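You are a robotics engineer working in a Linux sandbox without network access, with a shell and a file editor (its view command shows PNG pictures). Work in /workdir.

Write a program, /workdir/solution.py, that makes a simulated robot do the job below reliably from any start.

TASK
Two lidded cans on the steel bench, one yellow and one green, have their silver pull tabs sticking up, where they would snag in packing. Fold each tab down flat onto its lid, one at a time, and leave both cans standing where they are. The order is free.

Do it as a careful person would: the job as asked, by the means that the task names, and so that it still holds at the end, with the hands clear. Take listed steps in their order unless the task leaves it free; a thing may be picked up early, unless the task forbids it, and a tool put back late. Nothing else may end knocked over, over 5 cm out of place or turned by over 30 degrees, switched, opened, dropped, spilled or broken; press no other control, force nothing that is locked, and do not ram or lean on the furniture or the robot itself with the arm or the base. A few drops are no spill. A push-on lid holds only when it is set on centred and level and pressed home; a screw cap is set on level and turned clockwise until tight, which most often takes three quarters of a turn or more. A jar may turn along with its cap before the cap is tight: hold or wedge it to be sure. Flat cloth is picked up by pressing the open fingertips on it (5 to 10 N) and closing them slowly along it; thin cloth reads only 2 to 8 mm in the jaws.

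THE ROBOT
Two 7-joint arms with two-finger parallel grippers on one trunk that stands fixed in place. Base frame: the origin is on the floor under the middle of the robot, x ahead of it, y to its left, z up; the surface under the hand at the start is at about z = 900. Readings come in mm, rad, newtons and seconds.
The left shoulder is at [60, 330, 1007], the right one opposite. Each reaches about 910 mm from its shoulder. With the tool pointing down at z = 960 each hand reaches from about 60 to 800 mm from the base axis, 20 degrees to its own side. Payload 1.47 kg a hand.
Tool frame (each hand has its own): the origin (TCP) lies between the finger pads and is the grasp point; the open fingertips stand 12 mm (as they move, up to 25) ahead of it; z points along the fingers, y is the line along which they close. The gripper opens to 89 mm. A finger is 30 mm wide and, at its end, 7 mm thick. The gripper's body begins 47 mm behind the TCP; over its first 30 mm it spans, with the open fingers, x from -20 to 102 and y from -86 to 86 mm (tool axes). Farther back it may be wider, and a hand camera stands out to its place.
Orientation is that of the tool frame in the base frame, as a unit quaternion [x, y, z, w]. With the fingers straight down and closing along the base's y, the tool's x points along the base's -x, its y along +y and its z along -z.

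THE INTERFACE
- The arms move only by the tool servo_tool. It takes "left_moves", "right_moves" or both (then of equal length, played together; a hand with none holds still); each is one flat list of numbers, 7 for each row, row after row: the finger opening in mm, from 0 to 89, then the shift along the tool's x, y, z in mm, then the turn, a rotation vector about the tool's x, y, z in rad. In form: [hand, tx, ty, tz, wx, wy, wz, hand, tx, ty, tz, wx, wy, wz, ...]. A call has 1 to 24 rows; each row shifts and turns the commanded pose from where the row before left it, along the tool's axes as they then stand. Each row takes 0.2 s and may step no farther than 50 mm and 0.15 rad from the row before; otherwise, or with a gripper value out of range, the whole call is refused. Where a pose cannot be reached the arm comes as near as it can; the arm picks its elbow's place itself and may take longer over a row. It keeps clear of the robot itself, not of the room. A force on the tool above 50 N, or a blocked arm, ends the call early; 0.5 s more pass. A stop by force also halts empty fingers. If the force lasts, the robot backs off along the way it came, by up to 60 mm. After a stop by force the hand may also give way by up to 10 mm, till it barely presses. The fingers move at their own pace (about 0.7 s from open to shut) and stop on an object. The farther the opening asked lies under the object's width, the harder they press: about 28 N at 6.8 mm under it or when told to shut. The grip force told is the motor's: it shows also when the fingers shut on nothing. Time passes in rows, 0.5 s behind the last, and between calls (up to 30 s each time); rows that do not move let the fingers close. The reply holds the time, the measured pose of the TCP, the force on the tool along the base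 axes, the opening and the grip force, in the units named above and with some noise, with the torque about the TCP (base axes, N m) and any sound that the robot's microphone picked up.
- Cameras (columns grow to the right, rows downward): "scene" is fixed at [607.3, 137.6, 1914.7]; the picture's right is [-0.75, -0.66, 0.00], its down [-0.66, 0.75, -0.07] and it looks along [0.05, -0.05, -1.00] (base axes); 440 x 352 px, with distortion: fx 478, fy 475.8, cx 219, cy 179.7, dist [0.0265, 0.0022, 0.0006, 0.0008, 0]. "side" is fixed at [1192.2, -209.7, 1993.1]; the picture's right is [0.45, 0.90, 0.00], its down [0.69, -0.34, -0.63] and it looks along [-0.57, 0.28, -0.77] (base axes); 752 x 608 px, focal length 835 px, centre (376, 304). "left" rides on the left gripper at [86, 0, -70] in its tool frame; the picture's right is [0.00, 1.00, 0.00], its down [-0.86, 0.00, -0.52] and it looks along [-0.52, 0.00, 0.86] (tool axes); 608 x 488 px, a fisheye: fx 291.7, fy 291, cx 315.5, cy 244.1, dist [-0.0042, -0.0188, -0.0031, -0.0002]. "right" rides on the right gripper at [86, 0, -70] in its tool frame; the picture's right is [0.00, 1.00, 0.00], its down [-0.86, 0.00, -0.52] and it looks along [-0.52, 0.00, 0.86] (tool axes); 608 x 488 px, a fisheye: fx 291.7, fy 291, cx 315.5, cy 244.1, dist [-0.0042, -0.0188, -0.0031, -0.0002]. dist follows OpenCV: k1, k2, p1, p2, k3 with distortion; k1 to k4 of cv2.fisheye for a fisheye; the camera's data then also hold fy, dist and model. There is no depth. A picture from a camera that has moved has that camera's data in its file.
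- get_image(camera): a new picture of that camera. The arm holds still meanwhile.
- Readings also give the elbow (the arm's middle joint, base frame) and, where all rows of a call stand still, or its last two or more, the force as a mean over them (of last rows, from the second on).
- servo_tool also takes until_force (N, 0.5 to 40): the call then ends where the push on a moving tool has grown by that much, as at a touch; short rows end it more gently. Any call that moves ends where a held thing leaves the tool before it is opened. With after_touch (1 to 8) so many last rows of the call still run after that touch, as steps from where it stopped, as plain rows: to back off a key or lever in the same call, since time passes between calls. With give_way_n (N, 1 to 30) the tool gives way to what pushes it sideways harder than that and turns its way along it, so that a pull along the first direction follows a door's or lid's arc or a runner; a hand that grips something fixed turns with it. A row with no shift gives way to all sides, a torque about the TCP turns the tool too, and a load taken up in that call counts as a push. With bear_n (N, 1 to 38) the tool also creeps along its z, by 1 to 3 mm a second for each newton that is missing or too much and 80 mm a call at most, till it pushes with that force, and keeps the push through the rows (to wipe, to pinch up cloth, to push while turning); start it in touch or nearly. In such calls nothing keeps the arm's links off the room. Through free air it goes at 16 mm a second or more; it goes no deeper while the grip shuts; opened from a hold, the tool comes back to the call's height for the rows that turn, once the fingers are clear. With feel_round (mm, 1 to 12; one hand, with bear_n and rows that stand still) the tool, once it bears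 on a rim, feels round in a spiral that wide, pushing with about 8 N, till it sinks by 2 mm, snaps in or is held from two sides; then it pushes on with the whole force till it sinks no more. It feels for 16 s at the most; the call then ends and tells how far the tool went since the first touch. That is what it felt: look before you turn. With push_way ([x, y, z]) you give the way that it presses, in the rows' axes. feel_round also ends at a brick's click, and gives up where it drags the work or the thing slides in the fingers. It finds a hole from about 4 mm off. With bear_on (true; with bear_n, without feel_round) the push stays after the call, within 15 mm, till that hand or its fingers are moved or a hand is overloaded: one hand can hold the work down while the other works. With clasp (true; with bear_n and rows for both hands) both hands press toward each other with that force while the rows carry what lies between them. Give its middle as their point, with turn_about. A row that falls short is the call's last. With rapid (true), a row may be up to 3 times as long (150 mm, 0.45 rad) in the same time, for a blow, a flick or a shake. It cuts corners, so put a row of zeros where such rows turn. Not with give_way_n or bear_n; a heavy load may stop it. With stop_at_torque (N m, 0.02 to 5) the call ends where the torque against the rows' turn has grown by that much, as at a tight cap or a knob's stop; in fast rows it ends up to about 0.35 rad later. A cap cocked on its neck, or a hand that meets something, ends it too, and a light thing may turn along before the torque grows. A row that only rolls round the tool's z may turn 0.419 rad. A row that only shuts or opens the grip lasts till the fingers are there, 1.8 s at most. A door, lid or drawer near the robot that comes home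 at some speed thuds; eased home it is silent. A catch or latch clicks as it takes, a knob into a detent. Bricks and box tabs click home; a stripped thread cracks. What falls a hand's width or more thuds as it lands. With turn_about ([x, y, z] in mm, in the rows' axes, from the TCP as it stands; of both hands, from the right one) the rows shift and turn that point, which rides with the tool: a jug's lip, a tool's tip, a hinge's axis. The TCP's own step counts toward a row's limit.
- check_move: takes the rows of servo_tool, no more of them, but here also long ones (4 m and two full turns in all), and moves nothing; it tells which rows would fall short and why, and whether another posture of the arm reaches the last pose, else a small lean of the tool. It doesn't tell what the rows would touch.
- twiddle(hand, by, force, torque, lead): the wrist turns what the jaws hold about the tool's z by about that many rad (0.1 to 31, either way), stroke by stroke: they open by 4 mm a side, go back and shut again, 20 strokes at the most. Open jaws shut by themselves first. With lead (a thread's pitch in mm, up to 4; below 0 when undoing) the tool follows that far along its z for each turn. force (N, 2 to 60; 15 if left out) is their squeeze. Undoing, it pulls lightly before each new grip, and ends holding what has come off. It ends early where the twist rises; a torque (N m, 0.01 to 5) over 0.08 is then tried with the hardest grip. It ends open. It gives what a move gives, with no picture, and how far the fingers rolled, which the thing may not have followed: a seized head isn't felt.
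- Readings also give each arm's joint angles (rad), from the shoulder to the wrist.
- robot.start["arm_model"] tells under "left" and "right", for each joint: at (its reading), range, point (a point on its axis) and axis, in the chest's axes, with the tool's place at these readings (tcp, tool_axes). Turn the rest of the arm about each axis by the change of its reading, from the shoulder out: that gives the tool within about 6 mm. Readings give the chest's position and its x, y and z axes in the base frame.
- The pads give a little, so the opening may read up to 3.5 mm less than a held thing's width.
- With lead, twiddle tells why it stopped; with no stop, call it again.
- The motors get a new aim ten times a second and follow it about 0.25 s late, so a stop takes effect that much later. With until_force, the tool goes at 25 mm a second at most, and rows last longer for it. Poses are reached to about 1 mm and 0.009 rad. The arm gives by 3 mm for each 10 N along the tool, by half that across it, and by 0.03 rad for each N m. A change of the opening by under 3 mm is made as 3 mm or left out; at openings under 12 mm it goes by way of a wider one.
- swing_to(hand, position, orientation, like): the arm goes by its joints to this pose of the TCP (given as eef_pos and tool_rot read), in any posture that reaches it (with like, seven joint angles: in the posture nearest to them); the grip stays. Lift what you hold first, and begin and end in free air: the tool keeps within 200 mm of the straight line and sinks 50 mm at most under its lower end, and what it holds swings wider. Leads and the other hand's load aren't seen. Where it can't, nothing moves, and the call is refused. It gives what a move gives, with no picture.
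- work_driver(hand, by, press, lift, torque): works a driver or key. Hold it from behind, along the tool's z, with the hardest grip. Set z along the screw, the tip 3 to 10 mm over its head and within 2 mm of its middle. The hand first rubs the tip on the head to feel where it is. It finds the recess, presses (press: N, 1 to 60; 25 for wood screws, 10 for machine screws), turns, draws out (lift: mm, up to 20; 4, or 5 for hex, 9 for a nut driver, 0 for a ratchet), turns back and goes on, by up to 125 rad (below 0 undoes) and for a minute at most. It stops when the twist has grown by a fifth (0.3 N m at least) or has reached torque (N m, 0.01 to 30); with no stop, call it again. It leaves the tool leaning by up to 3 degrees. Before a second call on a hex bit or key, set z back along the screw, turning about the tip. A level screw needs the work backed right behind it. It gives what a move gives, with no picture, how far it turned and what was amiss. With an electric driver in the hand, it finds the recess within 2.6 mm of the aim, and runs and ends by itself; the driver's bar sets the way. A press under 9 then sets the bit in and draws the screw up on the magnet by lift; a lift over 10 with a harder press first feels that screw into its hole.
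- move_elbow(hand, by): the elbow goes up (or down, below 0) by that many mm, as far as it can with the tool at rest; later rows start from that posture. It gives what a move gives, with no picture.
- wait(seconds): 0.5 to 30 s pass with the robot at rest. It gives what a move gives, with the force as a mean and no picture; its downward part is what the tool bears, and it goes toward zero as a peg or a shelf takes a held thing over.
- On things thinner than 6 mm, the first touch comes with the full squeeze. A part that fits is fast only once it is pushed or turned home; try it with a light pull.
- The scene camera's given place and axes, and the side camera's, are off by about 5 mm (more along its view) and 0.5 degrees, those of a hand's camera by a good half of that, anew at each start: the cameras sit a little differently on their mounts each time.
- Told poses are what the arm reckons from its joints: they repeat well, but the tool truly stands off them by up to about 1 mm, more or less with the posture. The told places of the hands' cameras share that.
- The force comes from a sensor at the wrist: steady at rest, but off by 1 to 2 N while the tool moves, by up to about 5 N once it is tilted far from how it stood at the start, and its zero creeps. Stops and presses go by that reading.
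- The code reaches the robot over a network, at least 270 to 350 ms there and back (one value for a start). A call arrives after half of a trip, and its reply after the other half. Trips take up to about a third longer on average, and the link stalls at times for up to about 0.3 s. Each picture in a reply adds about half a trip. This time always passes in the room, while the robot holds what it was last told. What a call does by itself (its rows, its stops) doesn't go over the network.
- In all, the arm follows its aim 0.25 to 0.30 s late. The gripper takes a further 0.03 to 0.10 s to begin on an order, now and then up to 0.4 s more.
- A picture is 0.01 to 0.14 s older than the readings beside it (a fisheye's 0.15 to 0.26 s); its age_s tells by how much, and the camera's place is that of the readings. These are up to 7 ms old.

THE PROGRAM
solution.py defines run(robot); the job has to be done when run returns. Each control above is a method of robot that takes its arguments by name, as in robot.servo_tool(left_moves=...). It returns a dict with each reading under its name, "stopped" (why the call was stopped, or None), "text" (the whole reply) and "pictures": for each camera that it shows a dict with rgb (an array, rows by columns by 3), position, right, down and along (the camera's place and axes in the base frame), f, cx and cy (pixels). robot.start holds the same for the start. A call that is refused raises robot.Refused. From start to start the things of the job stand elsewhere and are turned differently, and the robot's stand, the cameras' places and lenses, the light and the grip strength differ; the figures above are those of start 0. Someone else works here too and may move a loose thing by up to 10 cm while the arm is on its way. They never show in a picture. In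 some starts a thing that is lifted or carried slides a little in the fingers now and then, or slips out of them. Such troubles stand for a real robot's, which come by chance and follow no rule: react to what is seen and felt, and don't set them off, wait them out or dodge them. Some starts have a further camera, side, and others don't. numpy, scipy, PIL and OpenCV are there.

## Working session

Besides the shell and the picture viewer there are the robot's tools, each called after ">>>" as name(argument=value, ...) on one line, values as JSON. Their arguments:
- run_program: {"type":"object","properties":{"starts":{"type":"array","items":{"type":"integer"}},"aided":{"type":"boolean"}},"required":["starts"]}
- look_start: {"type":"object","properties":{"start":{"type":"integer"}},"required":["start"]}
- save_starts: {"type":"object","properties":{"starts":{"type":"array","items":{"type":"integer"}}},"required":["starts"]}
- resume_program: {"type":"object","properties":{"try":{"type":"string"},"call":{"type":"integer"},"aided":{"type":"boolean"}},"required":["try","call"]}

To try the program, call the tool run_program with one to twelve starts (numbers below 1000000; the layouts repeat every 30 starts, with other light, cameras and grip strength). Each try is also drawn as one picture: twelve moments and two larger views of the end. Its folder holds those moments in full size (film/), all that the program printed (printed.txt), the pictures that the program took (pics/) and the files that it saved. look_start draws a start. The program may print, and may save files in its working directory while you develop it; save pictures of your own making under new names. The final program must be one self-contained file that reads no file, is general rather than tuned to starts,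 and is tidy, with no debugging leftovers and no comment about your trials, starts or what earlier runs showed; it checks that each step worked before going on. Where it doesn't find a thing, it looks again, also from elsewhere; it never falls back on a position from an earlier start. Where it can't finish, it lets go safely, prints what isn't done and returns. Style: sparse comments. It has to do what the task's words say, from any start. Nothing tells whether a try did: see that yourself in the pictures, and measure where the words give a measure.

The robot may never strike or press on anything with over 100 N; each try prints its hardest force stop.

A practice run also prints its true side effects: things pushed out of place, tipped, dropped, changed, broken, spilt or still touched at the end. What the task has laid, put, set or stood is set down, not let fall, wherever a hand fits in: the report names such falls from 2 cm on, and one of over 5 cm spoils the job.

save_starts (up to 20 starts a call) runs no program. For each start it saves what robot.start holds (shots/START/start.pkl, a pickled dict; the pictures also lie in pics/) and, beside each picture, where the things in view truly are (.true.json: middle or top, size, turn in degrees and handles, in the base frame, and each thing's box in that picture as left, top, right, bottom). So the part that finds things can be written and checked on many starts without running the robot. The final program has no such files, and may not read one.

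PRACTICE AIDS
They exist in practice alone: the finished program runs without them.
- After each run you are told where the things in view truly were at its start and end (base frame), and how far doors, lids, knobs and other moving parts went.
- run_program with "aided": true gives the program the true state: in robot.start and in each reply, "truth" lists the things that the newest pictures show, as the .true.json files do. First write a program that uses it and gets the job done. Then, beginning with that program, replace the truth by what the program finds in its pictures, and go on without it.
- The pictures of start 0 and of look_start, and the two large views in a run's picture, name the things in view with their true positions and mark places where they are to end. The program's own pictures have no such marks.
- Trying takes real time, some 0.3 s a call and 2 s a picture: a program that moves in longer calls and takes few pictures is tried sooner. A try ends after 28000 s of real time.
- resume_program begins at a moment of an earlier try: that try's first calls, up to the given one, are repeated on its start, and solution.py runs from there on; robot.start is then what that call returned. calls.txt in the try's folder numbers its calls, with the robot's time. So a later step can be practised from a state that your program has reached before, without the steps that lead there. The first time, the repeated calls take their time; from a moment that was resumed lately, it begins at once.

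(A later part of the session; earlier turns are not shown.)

```bash
cd /workdir && cmp solution.py good_v2.py && echo same && wc -l solution.py && cat solution.py
```

```text
same
426 solution.py
"""Folds the raised pull tabs of the yellow and the green can flat with a shut fingertip."""

from collections import namedtuple
from functools import cached_property

import cv2
import numpy as np
from scipy import ndimage, optimize
from scipy.spatial.transform import Rotation

# Lengths are in mm, angles in rad and forces in N.
UP = np.array([0.0, 0.0, 1.0])
SHOULDERS = {"left": np.array([60.0, 330.0, 1007.0]), "right": np.array([60.0, -330.0, 1007.0])}
EASY_REACH, FULL_REACH = 560, 850

# Edges of the shut fingers' end, in tool axes: the one that presses and the one the camera sees.
PRESSING_EDGE = np.array([-15.0, 0.0, 25.0])
VISIBLE_EDGE = np.array([13.3, 0.0, 25.0])

# Places of the left fingertip (mirrored for the right) that overlook the bench; it rests at the first.
STATIONS = [(380, 350, 1230), (500, 170, 1230), (480, 430, 1230)]

# Places of the fingertip for close looks, from the lid: away from the shoulder, to the left, up.
OVERHEAD = (-60, 0, 35)
SLANTED = [(-130, 0, 35), (-105, 55, 35), (-105, -55, 35)]
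APPROACH = (-130, 0, 90)

# A 16 oz can on the bench. Its paint is probed on rings: radius, height from the lid, slope.
NOMINAL_LID_Z = 900.0 + 153.0
PANEL_RADIUS = 23.1
PAINT_RINGS = [(30, -7, 0.7), (33, -22, 0), (33, -60, 0), (33, -110, 0)]

# Half outlines from the rivet, along the tab and across it: rim, finger hole, rivet cut; score line.
TAB_OUTLINES = [
    [(-6.9, 0), (-6.4, 3.6), (-3.4, 6.4), (14.8, 6.5), (17.9, 5.2), (19.4, 2.5), (19.5, 0)],
    [(9.7, 0), (9.7, 4.2), (11.3, 5.3), (14.8, 5.3), (17, 4.2), (18.1, 2), (18.1, 0)],
    [(-1.9, 3.5), (1.3, 3.4), (3.2, 2.2), (3.9, 0)],
]
SCORE_OUTLINES = [
    [(-21.1, 0), (-20.3, 5.3), (-17.9, 9.8), (-14.8, 12.3), (-11.5, 13), (-8.3, 12.1), (-5.2, 9.8)],
]
TAB_THICKNESS = 1.5
FLAT_LIFT = np.radians(12)

PRESS_FORCES = [7, 10, 14]
ATTEMPTS = 4

Lid = namedtuple("Lid", "centre tab_way tab_lift")


class Trouble(Exception):
    """A step did not work."""


def spokes(count):
    angles = np.linspace(0, 2 * np.pi, count, endpoint=False)
    return np.stack([np.cos(angles), np.sin(angles), np.zeros(count)], axis=1)


def ramp(values, low, high):
    return np.clip((values - low) / (high - low), 0, 1)


def sample(image, pixels):
    return ndimage.map_coordinates(image, [pixels[..., 1], pixels[..., 0]], order=1, mode="nearest")


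def level_distance(a, b):
    return np.linalg.norm((a - b)[..., :2], axis=-1)


def lid_grid(centre, half, step):
    xs, ys = (np.arange(c - h, c + h + 1, step) for c, h in zip(centre, half))
    return np.stack(np.meshgrid(xs, ys, [NOMINAL_LID_Z], indexing="ij"), axis=-1)[:, :, 0]


class View:
    """A picture with the model of its camera."""

    def __init__(self, robot, camera):
        picture = robot.get_image(camera=camera)["pictures"][camera]
        self.rgb = np.asarray(picture["rgb"], np.float32)
        self.grey = self.rgb.mean(axis=2)
        self.position = np.array(picture["position"], float)
        self.axes = np.array([picture["right"], picture["down"], picture["along"]], float)
        self.focal = np.array([picture["f"], picture.get("fy", picture["f"])])
        self.centre = np.array([picture["cx"], picture["cy"]])
        self.fisheye = picture.get("model") == "fisheye"
        self.dist = np.array(picture.get("dist", np.zeros(5)), float)

    def project(self, points):
        x, y, z = np.moveaxis((points - self.position) @ self.axes.T, -1, 0)
        if self.fisheye:
            radius = np.hypot(x, y) + 1e-9
            angle = np.minimum(np.arctan2(radius, z), 1.5)
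            scale = angle * np.polyval([*self.dist[3::-1], 1], angle**2) / radius
            u, v = x * scale, y * scale
        else:
            x, y = x / np.maximum(z, 1), y / np.maximum(z, 1)
            k1, k2, p1, p2, k3 = self.dist
            r2 = np.minimum(x * x + y * y, 2)
            scale = np.polyval([k3, k2, k1, 1], r2)
            u = x * scale + 2 * p1 * x * y + p2 * (r2 + 2 * x * x)
            v = y * scale + 2 * p2 * x * y + p1 * (r2 + 2 * y * y)
        return np.stack([u, v], axis=-1) * self.focal + self.centre

    def sees(self, points):
        pixels = self.project(points)
        return np.all((pixels > 3) & (pixels < np.array(self.grey.shape[::-1]) - 4), axis=-1)

    @cached_property
    def paint(self):
        """How yellow and how green each pixel is against its surroundings, from 0 to 1."""
        red, green, blue = np.moveaxis(np.log(cv2.GaussianBlur(self.rgb, (0, 0), 0.6) + 12), -1, 0)

        def without_cast(tint):
            around = ndimage.median_filter(tint[4::8, 4::8], size=21)
            return tint - cv2.resize(around, tint.shape[::-1])

        over_red, over_blue = without_cast(green - red), without_cast(green - blue)
        return {
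            "yellow": ramp(over_blue, 0.15, 0.5) * ramp(-over_red, -0.12, -0.02),
            "green": ramp(over_red, 0.02, 0.13) * ramp(over_blue, -0.06, 0.02),
        }

    @cached_property
    def edges(self):
        """Cosine and sine of the doubled gradient angle, so that light and dark lines count alike."""
        gx, gy = (ndimage.gaussian_filter(self.grey, 0.7, order=order) for order in ((0, 1), (1, 0)))
        norm = gx**2 + gy**2 + 2.5**2
        return [ndimage.gaussian_filter(part / norm, 0.6) for part in (gx**2 - gy**2, 2 * gx * gy)]

    def paint_score(self, lids, colour):
        """The colour's share on the can's near side, less its share on the bare lid."""
        ring, paint, lids = spokes(16), self.paint[colour], lids[..., None, :]
        total, weights = 0, 1e-6
        for radius, height, slope in PAINT_RINGS:
            points = lids + radius * ring + height * UP
            sight = self.position - points
            facing = np.sum(sight * (ring + slope * UP), axis=-1) / np.linalg.norm(sight, axis=-1)
            weight = np.maximum(facing - 0.1, 0)
            total = total + np.sum(weight * sample(paint, self.project(points)), axis=-1)
            weights = weights + np.sum(weight, axis=-1)
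        return total / weights - sample(paint, self.project(lids + 17 * ring)).mean(axis=-1)

    def groove_score(self, lids, count=24, gap=1.5):
        """How clearly the lid's light panel ends in its dark groove all round."""
        inner, outer = (
            sample(self.grey, self.project(lids[..., None, :] + radius * spokes(count))) + 1
            for radius in (PANEL_RADIUS - gap, PANEL_RADIUS + gap)
        )
        return np.tanh(4 * (inner - outer) / (inner + outer)).mean(axis=-1)

    def line_match(self, pieces):
        """How well the picture's edges run along each short piece of line."""
        ends = self.project(pieces)
        middle, run = ends.mean(axis=-2), ends[..., 1, :] - ends[..., 0, :]
        doubled = 2 * np.arctan2(run[..., 1], run[..., 0])
        cosine, sine = (sample(part, middle) for part in self.edges)
        return -cosine * np.cos(doubled) - sine * np.sin(doubled)


def find_can(views, colour, grid):
    """The grid's best place for the lid of a can of that colour, or None."""
    score = 0
    for view in views:
        groove = ndimage.maximum_filter(np.maximum(view.groove_score(grid), 0), 3)
        score = score + view.sees(grid) * np.maximum(view.paint_score(grid, colour), 0) * (0.3 + groove)
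    best = np.unravel_index(score.argmax(), score.shape)
    return grid[best] if score[best] > 0.1 + 0.04 * len(views) else None


def align_on_fingertip(views, fingertip):
    """Takes the mount's error out of one hand's views, given the fingertip's place in the last."""
    shade = np.mean([np.log(view.grey + 12) for view in views], axis=0)
    across, along = np.linspace(-13, 13, 14), np.linspace(3, 22, 11)
    side = 15.3 + 0.1 * along
    outline = np.concatenate([np.c_[across, 0 * across], np.c_[-side, along], np.c_[side, along]])
    outward = np.repeat([[0, -1], [-1, 0], [1, 0]], [len(across), len(along), len(along)], axis=0)
    offsets = np.mgrid[-30:30.1:0.5, -30:30.1:0.5].reshape(2, -1).T
    pixels = views[-1].project(fingertip) + offsets[:, None] + outline
    contrast = np.tanh(sample(shade, pixels + 1.5 * outward) - sample(shade, pixels - 1.5 * outward))
    contrast = contrast.mean(axis=1)
    if contrast.max() > 0.15:
        error = offsets[contrast.argmax()] / views[-1].focal * np.linalg.norm(fingertip - views[-1].position)
        for view in views:
            view.position -= error @ view.axes[:2]


def fit_panel(views, guess):
    """The middle of the lid's panel near the guess, and how well it fits in the worst view."""

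    def scores(lids, gap):
        return [view.groove_score(lids, 48, gap) for view in views]

    around = guess + np.mgrid[-8:9:2, -8:9:2, -15:16:3].reshape(3, -1).T
    start = around[sum(scores(around, 1.5)).argmax()]
    options = {"initial_simplex": start + np.eye(4, 3), "xatol": 0.05, "fatol": 1e-3}
    centre = optimize.minimize(lambda lid: -sum(scores(lid, 0.9)), start, method="Nelder-Mead", options=options).x
    return centre, min(scores(centre, 0.9))


def line_pieces(half_outlines, height):
    """The mirrored outlines, cut into pieces of about 1 mm with two ends each."""
    pieces = []
    for corners in half_outlines:
        for a, b in zip(corners, corners[1:]):
            count = int(round(np.hypot(*np.subtract(a, b)))) + 1
            points = np.linspace([*a, height], [*b, height], count)
            pieces += zip(points, points[1:])
    return np.concatenate([pieces, np.multiply(pieces, [1, -1, 1])])


def fit_tab(views, centre):
    """The way from the rivet to the tab's ring, the tab's lift, and how well they fit."""
    tab, score_line = line_pieces(TAB_OUTLINES, TAB_THICKNESS), line_pieces(SCORE_OUTLINES, 0)
    ways, lifts = spokes(120), np.radians(np.arange(0, 86, 5))
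    frames = np.stack([ways, np.cross(UP, ways), np.broadcast_to(UP, ways.shape)], axis=1)
    scores = []
    for lift in lifts:
        lifted = tab @ Rotation.from_euler("y", -lift).as_matrix().T
        shown = np.concatenate([lifted[lifted[..., 2].min(axis=1) > 0], score_line])
        pieces = centre + np.einsum("pej,wji->wpei", shown, frames)
        match = np.mean([view.line_match(pieces) for view in views], axis=0)
        scores.append(match.sum(axis=1) / np.sqrt(len(shown) * len(tab)))
    lift, way = np.unravel_index(np.argmax(scores), np.shape(scores))
    return ways[way], lifts[lift], np.max(scores)


def attitude(heading, lean):
    """Fingers down and leaning toward the heading, with the camera on the upper, far side."""
    return Rotation.from_euler("ZYX", [heading, -lean, np.pi])


class Arm:
    """One arm with shut fingers, steered by the fingertip's pressing edge."""

    def __init__(self, robot, name):
        self.robot, self.name, self.reading = robot, name, robot.start
        self.shoulder = SHOULDERS[name]
        self.side = np.sign(self.shoulder[1])

    def read(self, key):
        return np.array(self.reading[f"{self.name}_{key}"], float)

    def rotation(self):
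        return Rotation.from_quat(self.read("tool_rot"))

    def point(self, on_tool=PRESSING_EDGE):
        return self.read("eef_pos") + self.rotation().apply(on_tool)

    def travel(self, tip, rotation, step=35, **stops):
        """Goes straight to the pose; returns why it was stopped on the way, or None."""
        start = self.rotation()
        shift = tip - rotation.apply(PRESSING_EDGE) - self.read("eef_pos")
        turn = (start.inv() * rotation).as_rotvec()
        count = int(np.ceil(max(1, np.linalg.norm(shift) / step, np.linalg.norm(turn) / 0.14)))
        rows = [
            [0, *(start * Rotation.from_rotvec(turn * i / count)).inv().apply(shift / count), *(turn / count)]
            for i in range(count)
        ]
        rows.append([0] * 7)
        for first in range(0, len(rows), 24):
            moves = {f"{self.name}_moves": np.ravel(rows[first:first + 24]).tolist()}
            self.reading = self.robot.servo_tool(**moves, **stops)
            if self.reading["stopped"]:
                return self.reading["stopped"]
        return None

    def move(self, tip, rotation, **options):
        for _ in range(2):
            stopped = self.travel(tip, rotation, **options)
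            if stopped:
                raise Trouble(f"the {self.name} hand was {stopped}")
            if np.linalg.norm(self.point() - tip) < 4 and (self.rotation().inv() * rotation).magnitude() < 0.05:
                return
        raise Trouble(f"the {self.name} hand does not reach {np.round(tip)}")

    def station(self, index=0):
        return np.multiply(STATIONS[index], [1, self.side, 1])

    def go_to_station(self, index=0):
        self.move(self.station(index), attitude(-self.side * np.radians(25), np.radians(45)))

    def get_ready(self):
        """Shuts the fingers and rolls the camera to the far side, the way that unwinds the wrist."""
        quarter = self.side * np.copysign(np.pi / 2, self.read("joint angles")[6])
        self.travel((self.point() + self.station()) / 2, attitude(quarter, 0))
        self.go_to_station()
        if self.read("gripper_width") > 4:
            raise Trouble(f"the {self.name} fingers do not shut")

    def withdraw(self):
        """Rises clear of the cans and returns to rest."""
        rise = NOMINAL_LID_Z + APPROACH[2] - self.point()[2]
        if rise > 0:
            self.travel(self.point() + rise * UP - self.rotation().apply([0, 0, 30]), self.rotation())
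        self.go_to_station()

    def heading_to(self, place):
        dx, dy, _ = place - self.shoulder
        return np.arctan2(dy, dx)

    def aim_at(self, place):
        """The tool's attitude for work on a lid: the farther out, the more it has to lean."""
        lean = np.interp(level_distance(place, self.shoulder), [735, FULL_REACH], np.radians([30, 52]))
        return attitude(self.heading_to(place), lean)

    def beside(self, place, offset):
        return np.append(place[:2], NOMINAL_LID_Z) + Rotation.from_euler("z", self.heading_to(place)).apply(offset)

    def hover(self, place, offset):
        self.move(self.beside(place, offset), self.aim_at(place))


def survey(robot, arms, colour, station):
    """Roughly where the can stands, by the fixed cameras and both hands' from a station."""
    if station:
        for arm in arms:
            arm.go_to_station(station)
    views = [View(robot, camera) for camera in robot.start["pictures"]]
    if station:
        for arm in arms:
            arm.go_to_station()
    place = find_can(views, colour, lid_grid((575, 0), (325, 450), 5))
    if place is None:
        raise Trouble("the can is not in sight")
    return place


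def inspect(arm, colour, place, tab_way=None):
    """Measures the lid and its tab from close by, following the can if it stands elsewhere."""
    slants = SLANTED
    if tab_way is not None:
        # The tab's lift shows best from the side of its ring.
        slants = sorted(SLANTED, key=lambda offset: -arm.beside(place, offset) @ tab_way)
    for slant in slants:
        views = []
        for offset in (slant, OVERHEAD):
            arm.hover(place, offset)
            views.append(View(arm.robot, arm.name))
        align_on_fingertip(views, arm.point(VISIBLE_EDGE))
        expected, place = place, find_can(views[-1:], colour, lid_grid(place, (132, 132), 3))
        if place is None:
            raise Trouble("the can is not under the hand")
        if level_distance(place, expected) < 25:
            centre, panel_fit = fit_panel(views, place)
            way, lift, tab_fit = fit_tab(views, centre)
            if panel_fit > 0.3 and tab_fit > 0.28:
                return Lid(centre, way, lift)
    raise Trouble("the tab cannot be made out")


def press(arm, lid, force):
    """Pushes the tab down along its swing; tells whether the finger came to bear on the lid."""

    def on_swing(height):
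        return lid.centre + height * UP + (11.7 - 0.19 * height) * lid.tab_way

    # The camera judges height poorly, so the stroke spans both the measured and the nominal lid.
    doubt = NOMINAL_LID_Z - lid.centre[2]
    top, bottom = 26 + max(doubt, 0), -15 + min(doubt, 0)
    rotation = arm.aim_at(lid.centre)
    arm.move(on_swing(top), rotation, step=5, until_force=PRESS_FORCES[0])
    stopped = arm.travel(on_swing(bottom), rotation, step=(top - bottom) / 22, until_force=force)
    bearing = bool(stopped) or arm.read("ft_force")[2] > force / 2
    height = arm.point()[2] - lid.centre[2]
    arm.travel(arm.point() + 42 * UP, rotation, step=10)
    return bearing and height < 6 + max(doubt, 0)


def fold_tab(arm, colour, place):
    arm.hover(place, APPROACH)
    lid = inspect(arm, colour, place)
    for force in PRESS_FORCES:
        bore_on_lid = press(arm, lid, force)
        pressed, lid = lid, inspect(arm, colour, lid.centre, lid.tab_way)
        print(
            f"{colour} can: tab from {np.degrees(pressed.tab_lift):.0f} to {np.degrees(lid.tab_lift):.0f} degrees, "
            f"can shifted by {level_distance(lid.centre, pressed.centre):.0f} mm"
        )
        if bore_on_lid and lid.tab_lift < FLAT_LIFT:
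            return
    raise Trouble("the tab does not lie flat")


def choose_arm(arms, place, attempt):
    able = [arm for arm in arms if level_distance(place, arm.shoulder) < FULL_REACH]
    if not able:
        raise Trouble("the can is out of reach")
    able.sort(key=lambda arm: abs(level_distance(place, arm.shoulder) - EASY_REACH))
    return able[attempt // 2 % len(able)]


def do_can(robot, arms, colour):
    for attempt in range(ATTEMPTS):
        try:
            place = survey(robot, arms, colour, attempt % len(STATIONS))
            arm = choose_arm(arms, place, attempt)
            try:
                fold_tab(arm, colour, place)
            finally:
                arm.withdraw()
            return True
        except (Trouble, robot.Refused) as trouble:
            print(f"{colour} can: {trouble}")
            for arm in arms:
                arm.withdraw()
    return False


def run(robot):
    arms = [Arm(robot, name) for name in SHOULDERS]
    left_to_do = ["yellow", "green"]
    try:
        for arm in arms:
            arm.get_ready()
        for colour in list(left_to_do):
            if do_can(robot, arms, colour):
                left_to_do.remove(colour)
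    except (Trouble, robot.Refused) as trouble:
        print(f"Stopping: {trouble}")
    for colour in left_to_do:
        print(f"Not done: the {colour} can's tab is not known to lie flat.")
    if not left_to_do:
        print("Both tabs lie flat.")
```

>>> run_program(starts=[12000,12031,12062,12093,12124,12155,12186,12217,12248,12280], aided=false)

```text
start 12000: the program ran to its end; ended at 78 s after 40 calls; force stops 0; side effects: none; picture: runs/011_start12000/film.png
truly, at the start (base frame, mm): can tab middle [737.0, 17.0, 1061.0], turned to 40.0 degrees (shut 0.0, open 85.0); can tab middle [763.0, 213.0, 1061.0], turned to 40.0 degrees (shut 0.0, open 85.0)
truly, at the end (base frame, mm): can tab middle [738.0, 20.0, 1054.0], turned to -0.0 degrees (shut 0.0, open 85.0); can tab middle [765.0, 216.0, 1054.0], turned to -0.0 degrees (shut 0.0, open 85.0)
truly, parts that move: can tab turns from 0 (shut) to 85 (open) degrees: 40 at the start, -0 to 40 on the way, -0 at the end; can tab turns from 0 (shut) to 85 (open) degrees: 40 at the start, -0 to 40 on the way, -0 at the end; filler lever turns from 0 (shut) to 45 (open) degrees: 0 at the start, 0 to 0 on the way, 0 at the end; beer valve turns from 0 (shut) to 90 (open) degrees: 0 at the start, 0 to 0 on the way, 0 at the end; seamer lift lever turns from 0 (shut) to 70 (open) degrees: -0 at the start, -0 to -0 on the way, -0 at the end; green seam button slides from 0 (shut) to 5 (open) mm: -0 at the start, -0 to -0 on the way, -0 at the end; first seaming roll turns from 0 (shut) to 360 (open) degrees: 0 at the start, 0 to 0 on the way, 0 at the end
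yellow can: tab from 40 to 0 degrees, can shifted by 0 mm
green can: tab from 45 to 0 degrees, can shifted by 0 mm
Both tabs lie flat.

start 12031: the program ran to its end; ended at 78 s after 40 calls; force stops 0; side effects: none; picture: runs/011_start12031/film.png
truly, at the start (base frame, mm): can tab middle [617.0, -57.0, 1061.0], turned to 40.0 degrees (shut 0.0, open 85.0); can tab middle [609.0, 121.0, 1061.0], turned to 40.0 degrees (shut 0.0, open 85.0); dark ale can middle [602.0, 121.0, 978.0], turned -157.0 degrees; pilsner can middle [611.0, -52.0, 978.0], turned -123.0 degrees
truly, at the end (base frame, mm): can tab middle [620.0, -58.0, 1054.0], turned to -0.0 degrees (shut 0.0, open 85.0); can tab middle [612.0, 121.0, 1054.0], turned to -0.0 degrees (shut 0.0, open 85.0); dark ale can middle [602.0, 121.0, 978.0], turned -157.0 degrees
truly, parts that move: can tab turns from 0 (shut) to 85 (open) degrees: 40 at the start, -0 to 40 on the way, -0 at the end; can tab turns from 0 (shut) to 85 (open) degrees: 40 at the start, -0 to 40 on the way, -0 at the end; beer valve turns from 0 (shut) to 90 (open) degrees: 0 at the start, 0 to 0 on the way, 0 at the end; filler lever turns from 0 (shut) to 45 (open) degrees: 0 at the start, 0 to 0 on the way, 0 at the end
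yellow can: tab from 30 to 0 degrees, can shifted by 0 mm
green can: tab from 45 to 0 degrees, can shifted by 0 mm
Both tabs lie flat.

start 12062: the program ran to its end; ended at 80 s after 40 calls; force stops 0; side effects: none; picture: runs/011_start12062/film.png
truly, at the start (base frame, mm): can tab middle [644.0, -105.0, 1061.0], turned to 40.0 degrees (shut 0.0, open 85.0); can tab middle [684.0, 77.0, 1061.0], turned to 40.0 degrees (shut 0.0, open 85.0); pilsner can middle [648.0, -99.0, 978.0], turned 148.0 degrees; dark ale can middle [689.0, 71.0, 978.0], turned -30.0 degrees
truly, at the end (base frame, mm): can tab middle [642.0, -108.0, 1054.0], turned to -0.0 degrees (shut 0.0, open 85.0); can tab middle [682.0, 80.0, 1054.0], turned to -0.0 degrees (shut 0.0, open 85.0)
truly, parts that move: can tab turns from 0 (shut) to 85 (open) degrees: 40 at the start, -0 to 40 on the way, -0 at the end; can tab turns from 0 (shut) to 85 (open) degrees: 40 at the start, -0 to 40 on the way, -0 at the end; beer valve turns from 0 (shut) to 90 (open) degrees: 0 at the start, 0 to 0 on the way, 0 at the end; filler lever turns from 0 (shut) to 45 (open) degrees: 0 at the start, 0 to 0 on the way, 0 at the end
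yellow can: tab from 40 to 0 degrees, can shifted by 0 mm
green can: tab from 40 to 0 degrees, can shifted by 0 mm
Both tabs lie flat.

start 12093: the program ran to its end; ended at 79 s after 40 calls; force stops 0; side effects: none; picture: runs/011_start12093/film.png
truly, at the start (base frame, mm): can tab middle [645.0, -76.0, 1061.0], turned to 40.0 degrees (shut 0.0, open 85.0); can tab middle [613.0, 62.0, 1061.0], turned to 40.0 degrees (shut 0.0, open 85.0)
truly, at the end (base frame, mm): can tab middle [648.0, -78.0, 1054.0], turned to -0.0 degrees (shut 0.0, open 85.0); can tab middle [616.0, 62.0, 1054.0], turned to -0.0 degrees (shut 0.0, open 85.0)
truly, parts that move: can tab turns from 0 (shut) to 85 (open) degrees: 40 at the start, -0 to 40 on the way, -0 at the end; can tab turns from 0 (shut) to 85 (open) degrees: 40 at the start, -0 to 40 on the way, -0 at the end; beer valve turns from 0 (shut) to 90 (open) degrees: 0 at the start, 0 to 0 on the way, 0 at the end; filler lever turns from 0 (shut) to 45 (open) degrees: 0 at the start, 0 to 0 on the way, 0 at the end
yellow can: tab from 45 to 5 degrees, can shifted by 1 mm
green can: tab from 40 to 0 degrees, can shifted by 0 mm
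Both tabs lie flat.

start 12124: the program ran to its end; ended at 75 s after 40 calls; force stops 0; side effects: none; picture: runs/011_start12124/film.png
truly, at the start (base frame, mm): can tab middle [623.0, -26.0, 1061.0], turned to 40.0 degrees (shut 0.0, open 85.0); can tab middle [595.0, 155.0, 1061.0], turned to 40.0 degrees (shut 0.0, open 85.0); dark ale can middle [588.0, 158.0, 978.0], turned 174.0 degrees; pilsner can middle [626.0, -33.0, 978.0], turned 25.0 degrees
truly, at the end (base frame, mm): can tab middle [622.0, -23.0, 1054.0], turned to -0.0 degrees (shut 0.0, open 85.0); can tab middle [598.0, 154.0, 1054.0], turned to -0.0 degrees (shut 0.0, open 85.0); dark ale can middle [588.0, 158.0, 978.0], turned 174.0 degrees
truly, parts that move: can tab turns from 0 (shut) to 85 (open) degrees: 40 at the start, -0 to 40 on the way, -0 at the end; can tab turns from 0 (shut) to 85 (open) degrees: 40 at the start, -0 to 40 on the way, -0 at the end; beer valve turns from 0 (shut) to 90 (open) degrees: 0 at the start, 0 to 0 on the way, 0 at the end; filler lever turns from 0 (shut) to 45 (open) degrees: 0 at the start, 0 to 0 on the way, 0 at the end; can tab turns from 0 (shut) to 85 (open) degrees: -0 at the start, -0 to -0 on the way, -0 at the end
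yellow can: tab from 35 to 0 degrees, can shifted by 0 mm
green can: tab from 35 to 0 degrees, can shifted by 1 mm
Both tabs lie flat.

start 12155: the program ran to its end; ended at 79 s after 40 calls; force stops 0; side effects: none; picture: runs/011_start12155/film.png
truly, at the start (base frame, mm): can tab middle [704.0, -60.0, 1061.0], turned to 40.0 degrees (shut 0.0, open 85.0); can tab middle [721.0, 196.0, 1061.0], turned to 40.0 degrees (shut 0.0, open 85.0)
truly, at the end (base frame, mm): can tab middle [707.0, -60.0, 1054.0], turned to -0.0 degrees (shut 0.0, open 85.0); can tab middle [724.0, 198.0, 1054.0], turned to -0.0 degrees (shut 0.0, open 85.0)
truly, parts that move: can tab turns from 0 (shut) to 85 (open) degrees: 40 at the start, -0 to 40 on the way, -0 at the end; can tab turns from 0 (shut) to 85 (open) degrees: 40 at the start, -0 to 40 on the way, -0 at the end; beer valve turns from 0 (shut) to 90 (open) degrees: 0 at the start, 0 to 0 on the way, 0 at the end; filler lever turns from 0 (shut) to 45 (open) degrees: 0 at the start, 0 to 0 on the way, 0 at the end; seamer lift lever turns from 0 (shut) to 70 (open) degrees: -0 at the start, -0 to -0 on the way, -0 at the end; green seam button slides from 0 (shut) to 5 (open) mm: -0 at the start, -0 to -0 on the way, -0 at the end; first seaming roll turns from 0 (shut) to 360 (open) degrees: 0 at the start, 0 to 0 on the way, 0 at the end; seamer guard turns from 0 (shut) to 120 (open) degrees: 0 at the start, 0 to 0 on the way, 0 at the end
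yellow can: tab from 45 to 0 degrees, can shifted by 0 mm
green can: tab from 45 to 5 degrees, can shifted by 0 mm
Both tabs lie flat.

start 12186: the program ran to its end; ended at 79 s after 40 calls; force stops 0; side effects: none; picture: runs/011_start12186/film.png
truly, at the start (base frame, mm): can tab middle [530.0, -94.0, 1061.0], turned to 40.0 degrees (shut 0.0, open 85.0); can tab middle [468.0, 145.0, 1061.0], turned to 40.0 degrees (shut 0.0, open 85.0); dark ale can middle [468.0, 137.0, 978.0], turned -71.0 degrees; pilsner can middle [537.0, -90.0, 978.0], turned 123.0 degrees
truly, at the end (base frame, mm): can tab middle [528.0, -96.0, 1054.0], turned to -0.0 degrees (shut 0.0, open 85.0); can tab middle [468.0, 148.0, 1054.0], turned to -0.0 degrees (shut 0.0, open 85.0); dark ale can middle [468.0, 137.0, 978.0], turned -71.0 degrees; pilsner can middle [537.0, -90.0, 978.0], turned 123.0 degrees
truly, parts that move: can tab turns from 0 (shut) to 85 (open) degrees: 40 at the start, -0 to 40 on the way, -0 at the end; can tab turns from 0 (shut) to 85 (open) degrees: 40 at the start, -0 to 40 on the way, -0 at the end; beer valve turns from 0 (shut) to 90 (open) degrees: 0 at the start, 0 to 0 on the way, 0 at the end; filler lever turns from 0 (shut) to 45 (open) degrees: 0 at the start, 0 to 0 on the way, 0 at the end
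yellow can: tab from 40 to 0 degrees, can shifted by 0 mm
green can: tab from 40 to 0 degrees, can shifted by 0 mm
Both tabs lie flat.

start 12217: the program ran to its end; ended at 77 s after 40 calls; force stops 0; side effects: none; picture: runs/011_start12217/film.png
truly, at the start (base frame, mm): can tab middle [540.0, -174.0, 1061.0], turned to 40.0 degrees (shut 0.0, open 85.0); can tab middle [646.0, -24.0, 1061.0], turned to 40.0 degrees (shut 0.0, open 85.0); pilsner can middle [542.0, -167.0, 978.0], turned 164.0 degrees; dark ale can middle [650.0, -18.0, 978.0], turned 84.0 degrees
truly, at the end (base frame, mm): can tab middle [539.0, -177.0, 1054.0], turned to -0.0 degrees (shut 0.0, open 85.0); can tab middle [645.0, -27.0, 1054.0], turned to -0.0 degrees (shut 0.0, open 85.0); pilsner can middle [542.0, -167.0, 978.0], turned 164.0 degrees
truly, parts that move: can tab turns from 0 (shut) to 85 (open) degrees: 40 at the start, -0 to 40 on the way, -0 at the end; can tab turns from 0 (shut) to 85 (open) degrees: 40 at the start, -0 to 40 on the way, -0 at the end; beer valve turns from 0 (shut) to 90 (open) degrees: 0 at the start, 0 to 0 on the way, 0 at the end; filler lever turns from 0 (shut) to 45 (open) degrees: 0 at the start, 0 to 0 on the way, 0 at the end
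yellow can: tab from 40 to 0 degrees, can shifted by 0 mm
green can: tab from 35 to 0 degrees, can shifted by 0 mm
Both tabs lie flat.

start 12248: the program ran to its end; ended at 76 s after 40 calls; force stops 0; side effects: none; picture: runs/011_start12248/film.png
truly, at the start (base frame, mm): can tab middle [577.0, -63.0, 1061.0], turned to 40.0 degrees (shut 0.0, open 85.0); can tab middle [729.0, 86.0, 1061.0], turned to 40.0 degrees (shut 0.0, open 85.0); pilsner can middle [584.0, -59.0, 978.0], turned 119.0 degrees; dark ale can middle [723.0, 91.0, 978.0], turned 157.0 degrees
truly, at the end (base frame, mm): can tab middle [575.0, -64.0, 1054.0], turned to -0.0 degrees (shut 0.0, open 85.0); can tab middle [731.0, 84.0, 1054.0], turned to -0.0 degrees (shut 0.0, open 85.0)
truly, parts that move: can tab turns from 0 (shut) to 85 (open) degrees: 40 at the start, -0 to 40 on the way, -0 at the end; can tab turns from 0 (shut) to 85 (open) degrees: 40 at the start, -0 to 40 on the way, -0 at the end; beer valve turns from 0 (shut) to 90 (open) degrees: 0 at the start, 0 to 0 on the way, 0 at the end; filler lever turns from 0 (shut) to 45 (open) degrees: 0 at the start, 0 to 0 on the way, 0 at the end; seamer lift lever turns from 0 (shut) to 70 (open) degrees: -0 at the start, -0 to -0 on the way, -0 at the end
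yellow can: tab from 40 to 0 degrees, can shifted by 0 mm
green can: tab from 35 to 0 degrees, can shifted by 0 mm
Both tabs lie flat.

start 12280: the program ran to its end; ended at 75 s after 40 calls; force stops 0; side effects: none; picture: runs/011_start12280/film.png
truly, at the start (base frame, mm): can tab middle [598.0, -24.0, 1061.0], turned to 40.0 degrees (shut 0.0, open 85.0); can tab middle [608.0, 160.0, 1061.0], turned to 40.0 degrees (shut 0.0, open 85.0); pilsner can middle [595.0, -17.0, 978.0], turned -161.0 degrees; dark ale can middle [611.0, 167.0, 978.0], turned 89.0 degrees
truly, at the end (base frame, mm): can tab middle [599.0, -27.0, 1054.0], turned to -0.0 degrees (shut 0.0, open 85.0); can tab middle [607.0, 157.0, 1054.0], turned to -0.0 degrees (shut 0.0, open 85.0); dark ale can middle [611.0, 167.0, 978.0], turned 89.0 degrees
truly, parts that move: can tab turns from 0 (shut) to 85 (open) degrees: 40 at the start, -0 to 40 on the way, -0 at the end; can tab turns from 0 (shut) to 85 (open) degrees: 40 at the start, -0 to 40 on the way, -0 at the end; beer valve turns from 0 (shut) to 90 (open) degrees: 0 at the start, 0 to 0 on the way, 0 at the end; filler lever turns from 0 (shut) to 45 (open) degrees: 0 at the start, 0 to 0 on the way, 0 at the end
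yellow can: tab from 40 to 0 degrees, can shifted by 0 mm
green can: tab from 40 to 0 degrees, can shifted by 1 mm
Both tabs lie flat.
```

>>> run_program(starts=[15011,15042,15073,15104,15135,15166,15197,15229,15261,15295], aided=false)

```text
start 15011: the program ran to its end; ended at 78 s after 40 calls; force stops 0; side effects: none; picture: runs/012_start15011/film.png
truly, at the start (base frame, mm): can tab middle [573.0, -104.0, 1061.0], turned to 40.0 degrees (shut 0.0, open 85.0); can tab middle [632.0, 135.0, 1061.0], turned to 40.0 degrees (shut 0.0, open 85.0); dark ale can middle [628.0, 142.0, 978.0], turned 147.0 degrees; pilsner can middle [569.0, -97.0, 978.0], turned -154.0 degrees
truly, at the end (base frame, mm): can tab middle [574.0, -106.0, 1054.0], turned to -0.0 degrees (shut 0.0, open 85.0); can tab middle [634.0, 133.0, 1054.0], turned to -0.0 degrees (shut 0.0, open 85.0); pilsner can middle [569.0, -97.0, 978.0], turned -154.0 degrees; dark ale can middle [628.0, 142.0, 978.0], turned 147.0 degrees
truly, parts that move: can tab turns from 0 (shut) to 85 (open) degrees: 40 at the start, -0 to 40 on the way, -0 at the end; can tab turns from 0 (shut) to 85 (open) degrees: 40 at the start, -0 to 40 on the way, -0 at the end; beer valve turns from 0 (shut) to 90 (open) degrees: 0 at the start, 0 to 0 on the way, 0 at the end; filler lever turns from 0 (shut) to 45 (open) degrees: 0 at the start, 0 to 0 on the way, 0 at the end
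yellow can: tab from 40 to 0 degrees, can shifted by 1 mm
green can: tab from 35 to 0 degrees, can shifted by 0 mm
Both tabs lie flat.

start 15042: the program ran to its end; ended at 73 s after 40 calls; force stops 0; side effects: none; picture: runs/012_start15042/film.png
truly, at the start (base frame, mm): can tab middle [539.0, -55.0, 1061.0], turned to 40.0 degrees (shut 0.0, open 85.0); can tab middle [676.0, 153.0, 1061.0], turned to 40.0 degrees (shut 0.0, open 85.0); pilsner can middle [532.0, -54.0, 978.0], turned -103.0 degrees
truly, at the end (base frame, mm): can tab middle [542.0, -56.0, 1054.0], turned to -0.0 degrees (shut 0.0, open 85.0); can tab middle [676.0, 157.0, 1054.0], turned to -0.0 degrees (shut 0.0, open 85.0); pilsner can middle [532.0, -54.0, 978.0], turned -103.0 degrees
truly, parts that move: can tab turns from 0 (shut) to 85 (open) degrees: 40 at the start, -0 to 40 on the way, -0 at the end; can tab turns from 0 (shut) to 85 (open) degrees: 40 at the start, -0 to 40 on the way, -0 at the end; beer valve turns from 0 (shut) to 90 (open) degrees: 0 at the start, 0 to 0 on the way, 0 at the end; filler lever turns from 0 (shut) to 45 (open) degrees: 0 at the start, 0 to 0 on the way, 0 at the end
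yellow can: tab from 40 to 0 degrees, can shifted by 0 mm
green can: tab from 40 to 0 degrees, can shifted by 0 mm
Both tabs lie flat.

start 15073: the program ran to its end; ended at 75 s after 40 calls; force stops 0; side effects: none; picture: runs/012_start15073/film.png
truly, at the start (base frame, mm): can tab middle [713.0, 15.0, 1061.0], turned to 40.0 degrees (shut 0.0, open 85.0); can tab middle [602.0, 194.0, 1061.0], turned to 40.0 degrees (shut 0.0, open 85.0); dark ale can middle [595.0, 192.0, 978.0], turned -144.0 degrees
truly, at the end (base frame, mm): can tab middle [711.0, 13.0, 1054.0], turned to -0.0 degrees (shut 0.0, open 85.0); can tab middle [605.0, 195.0, 1054.0], turned to -0.0 degrees (shut 0.0, open 85.0); dark ale can middle [595.0, 192.0, 978.0], turned -144.0 degrees
truly, parts that move: can tab turns from 0 (shut) to 85 (open) degrees: 40 at the start, -0 to 40 on the way, -0 at the end; can tab turns from 0 (shut) to 85 (open) degrees: 40 at the start, -0 to 40 on the way, -0 at the end; filler lever turns from 0 (shut) to 45 (open) degrees: 0 at the start, 0 to 0 on the way, 0 at the end; beer valve turns from 0 (shut) to 90 (open) degrees: 0 at the start, 0 to 0 on the way, 0 at the end
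yellow can: tab from 40 to 0 degrees, can shifted by 0 mm
green can: tab from 40 to 0 degrees, can shifted by 0 mm
Both tabs lie flat.

start 15104: the program ran to its end; ended at 78 s after 40 calls; force stops 0; side effects: none; picture: runs/012_start15104/film.png
truly, at the start (base frame, mm): can tab middle [584.0, -36.0, 1061.0], turned to 40.0 degrees (shut 0.0, open 85.0); can tab middle [651.0, 48.0, 1061.0], turned to 40.0 degrees (shut 0.0, open 85.0); pilsner can middle [577.0, -34.0, 978.0], turned -103.0 degrees; dark ale can middle [659.0, 47.0, 978.0], turned 12.0 degrees
truly, at the end (base frame, mm): can tab middle [587.0, -36.0, 1054.0], turned to -0.0 degrees (shut 0.0, open 85.0); can tab middle [648.0, 48.0, 1054.0], turned to -0.0 degrees (shut 0.0, open 85.0)
truly, parts that move: can tab turns from 0 (shut) to 85 (open) degrees: 40 at the start, -0 to 40 on the way, -0 at the end; can tab turns from 0 (shut) to 85 (open) degrees: 40 at the start, -0 to 40 on the way, -0 at the end; beer valve turns from 0 (shut) to 90 (open) degrees: 0 at the start, 0 to 0 on the way, 0 at the end; filler lever turns from 0 (shut) to 45 (open) degrees: 0 at the start, 0 to 0 on the way, 0 at the end
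yellow can: tab from 45 to 0 degrees, can shifted by 1 mm
green can: tab from 40 to 0 degrees, can shifted by 0 mm
Both tabs lie flat.

start 15135: the program ran to its end; ended at 77 s after 40 calls; force stops 0; side effects: none; picture: runs/012_start15135/film.png
truly, at the start (base frame, mm): can tab middle [684.0, -86.0, 1061.0], turned to 40.0 degrees (shut 0.0, open 85.0); can tab middle [571.0, 96.0, 1061.0], turned to 40.0 degrees (shut 0.0, open 85.0); dark ale can middle [568.0, 103.0, 978.0], turned 133.0 degrees
truly, at the end (base frame, mm): can tab middle [686.0, -84.0, 1054.0], turned to -0.0 degrees (shut 0.0, open 85.0); can tab middle [572.0, 93.0, 1054.0], turned to -0.0 degrees (shut 0.0, open 85.0); dark ale can middle [568.0, 103.0, 978.0], turned 133.0 degrees
truly, parts that move: can tab turns from 0 (shut) to 85 (open) degrees: 40 at the start, -0 to 40 on the way, -0 at the end; can tab turns from 0 (shut) to 85 (open) degrees: 40 at the start, -0 to 40 on the way, -0 at the end; beer valve turns from 0 (shut) to 90 (open) degrees: 0 at the start, 0 to 0 on the way, 0 at the end; filler lever turns from 0 (shut) to 45 (open) degrees: 0 at the start, 0 to 0 on the way, 0 at the end
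yellow can: tab from 40 to 0 degrees, can shifted by 0 mm
green can: tab from 40 to 0 degrees, can shifted by 0 mm
Both tabs lie flat.

start 15166: the program ran to its end; ended at 78 s after 40 calls; force stops 0; side effects: none; picture: runs/012_start15166/film.png
truly, at the start (base frame, mm): can tab middle [459.0, -192.0, 1061.0], turned to 40.0 degrees (shut 0.0, open 85.0); can tab middle [606.0, -47.0, 1061.0], turned to 40.0 degrees (shut 0.0, open 85.0); pilsner can middle [457.0, -185.0, 978.0], turned -164.0 degrees; dark ale can middle [603.0, -40.0, 978.0], turned 130.0 degrees
truly, at the end (base frame, mm): can tab middle [460.0, -196.0, 1054.0], turned to -0.0 degrees (shut 0.0, open 85.0); can tab middle [607.0, -50.0, 1054.0], turned to -0.0 degrees (shut 0.0, open 85.0); pilsner can middle [457.0, -185.0, 978.0], turned -164.0 degrees
truly, parts that move: can tab turns from 0 (shut) to 85 (open) degrees: 40 at the start, -0 to 40 on the way, -0 at the end; can tab turns from 0 (shut) to 85 (open) degrees: 40 at the start, -0 to 40 on the way, -0 at the end; beer valve turns from 0 (shut) to 90 (open) degrees: 0 at the start, 0 to 0 on the way, 0 at the end; filler lever turns from 0 (shut) to 45 (open) degrees: 0 at the start, 0 to 0 on the way, 0 at the end
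yellow can: tab from 40 to 0 degrees, can shifted by 0 mm
green can: tab from 40 to 0 degrees, can shifted by 0 mm
Both tabs lie flat.

start 15197: the program ran to its end; ended at 77 s after 40 calls; force stops 0; side effects: none; picture: runs/012_start15197/film.png
truly, at the start (base frame, mm): can tab middle [579.0, -154.0, 1061.0], turned to 40.0 degrees (shut 0.0, open 85.0); can tab middle [630.0, -52.0, 1061.0], turned to 40.0 degrees (shut 0.0, open 85.0); dark ale can middle [632.0, -59.0, 978.0], turned -52.0 degrees; pilsner can middle [583.0, -147.0, 978.0], turned 149.0 degrees
truly, at the end (base frame, mm): can tab middle [577.0, -156.0, 1054.0], turned to -0.0 degrees (shut 0.0, open 85.0); can tab middle [629.0, -49.0, 1054.0], turned to -0.0 degrees (shut 0.0, open 85.0); pilsner can middle [583.0, -147.0, 978.0], turned 149.0 degrees
truly, parts that move: can tab turns from 0 (shut) to 85 (open) degrees: 40 at the start, -0 to 40 on the way, -0 at the end; can tab turns from 0 (shut) to 85 (open) degrees: 40 at the start, -0 to 40 on the way, -0 at the end; beer valve turns from 0 (shut) to 90 (open) degrees: 0 at the start, 0 to 0 on the way, 0 at the end; filler lever turns from 0 (shut) to 45 (open) degrees: 0 at the start, 0 to 0 on the way, 0 at the end
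yellow can: tab from 40 to 5 degrees, can shifted by 0 mm
green can: tab from 45 to 5 degrees, can shifted by 0 mm
Both tabs lie flat.

start 15229: the program ran to its end; ended at 78 s after 40 calls; force stops 0; side effects: none; picture: runs/012_start15229/film.png
truly, at the start (base frame, mm): can tab middle [637.0, -110.0, 1061.0], turned to 40.0 degrees (shut 0.0, open 85.0); can tab middle [582.0, 37.0, 1061.0], turned to 40.0 degrees (shut 0.0, open 85.0); dark ale can middle [585.0, 45.0, 978.0], turned 89.0 degrees
truly, at the end (base frame, mm): can tab middle [638.0, -113.0, 1054.0], turned to -0.0 degrees (shut 0.0, open 85.0); can tab middle [581.0, 35.0, 1054.0], turned to -0.0 degrees (shut 0.0, open 85.0)
truly, parts that move: can tab turns from 0 (shut) to 85 (open) degrees: 40 at the start, -0 to 40 on the way, -0 at the end; can tab turns from 0 (shut) to 85 (open) degrees: 40 at the start, -0 to 40 on the way, -0 at the end; beer valve turns from 0 (shut) to 90 (open) degrees: 0 at the start, 0 to 0 on the way, 0 at the end; filler lever turns from 0 (shut) to 45 (open) degrees: 0 at the start, 0 to 0 on the way, 0 at the end
yellow can: tab from 40 to 0 degrees, can shifted by 1 mm
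green can: tab from 40 to 0 degrees, can shifted by 0 mm
Both tabs lie flat.

start 15261: the program ran to its end; ended at 79 s after 40 calls; force stops 0; side effects: none; picture: runs/012_start15261/film.png
truly, at the start (base frame, mm): can tab middle [466.0, -132.0, 1061.0], turned to 40.0 degrees (shut 0.0, open 85.0); can tab middle [588.0, 6.0, 1061.0], turned to 40.0 degrees (shut 0.0, open 85.0); pilsner can middle [468.0, -124.0, 978.0], turned 161.0 degrees; dark ale can middle [581.0, 5.0, 978.0], turned -155.0 degrees
truly, at the end (base frame, mm): can tab middle [465.0, -135.0, 1054.0], turned to -0.0 degrees (shut 0.0, open 85.0); can tab middle [591.0, 6.0, 1054.0], turned to -0.0 degrees (shut 0.0, open 85.0); pilsner can middle [468.0, -124.0, 978.0], turned 161.0 degrees
truly, parts that move: can tab turns from 0 (shut) to 85 (open) degrees: 40 at the start, -0 to 40 on the way, -0 at the end; can tab turns from 0 (shut) to 85 (open) degrees: 40 at the start, -0 to 40 on the way, -0 at the end; beer valve turns from 0 (shut) to 90 (open) degrees: 0 at the start, 0 to 0 on the way, 0 at the end; filler lever turns from 0 (shut) to 45 (open) degrees: 0 at the start, 0 to 0 on the way, 0 at the end
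yellow can: tab from 40 to 0 degrees, can shifted by 1 mm
green can: tab from 40 to 0 degrees, can shifted by 0 mm
Both tabs lie flat.

start 15295: the program ran to its end; ended at 75 s after 40 calls; force stops 0; side effects: none; picture: runs/012_start15295/film.png
truly, at the start (base frame, mm): can tab middle [586.0, -146.0, 1061.0], turned to 40.0 degrees (shut 0.0, open 85.0); can tab middle [673.0, 66.0, 1061.0], turned to 40.0 degrees (shut 0.0, open 85.0); pilsner can middle [586.0, -153.0, 978.0], turned 2.0 degrees
truly, at the end (base frame, mm): can tab middle [586.0, -143.0, 1054.0], turned to -0.0 degrees (shut 0.0, open 85.0); can tab middle [676.0, 66.0, 1054.0], turned to -0.0 degrees (shut 0.0, open 85.0); pilsner can middle [586.0, -153.0, 978.0], turned 2.0 degrees
truly, parts that move: can tab turns from 0 (shut) to 85 (open) degrees: 40 at the start, -0 to 40 on the way, -0 at the end; can tab turns from 0 (shut) to 85 (open) degrees: 40 at the start, -0 to 40 on the way, -0 at the end; beer valve turns from 0 (shut) to 90 (open) degrees: 0 at the start, 0 to 0 on the way, 0 at the end; filler lever turns from 0 (shut) to 45 (open) degrees: 0 at the start, 0 to 0 on the way, 0 at the end; seamer lift lever turns from 0 (shut) to 70 (open) degrees: -0 at the start, -0 to -0 on the way, -0 at the end
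yellow can: tab from 45 to 0 degrees, can shifted by 1 mm
green can: tab from 45 to 0 degrees, can shifted by 0 mm
Both tabs lie flat.
```

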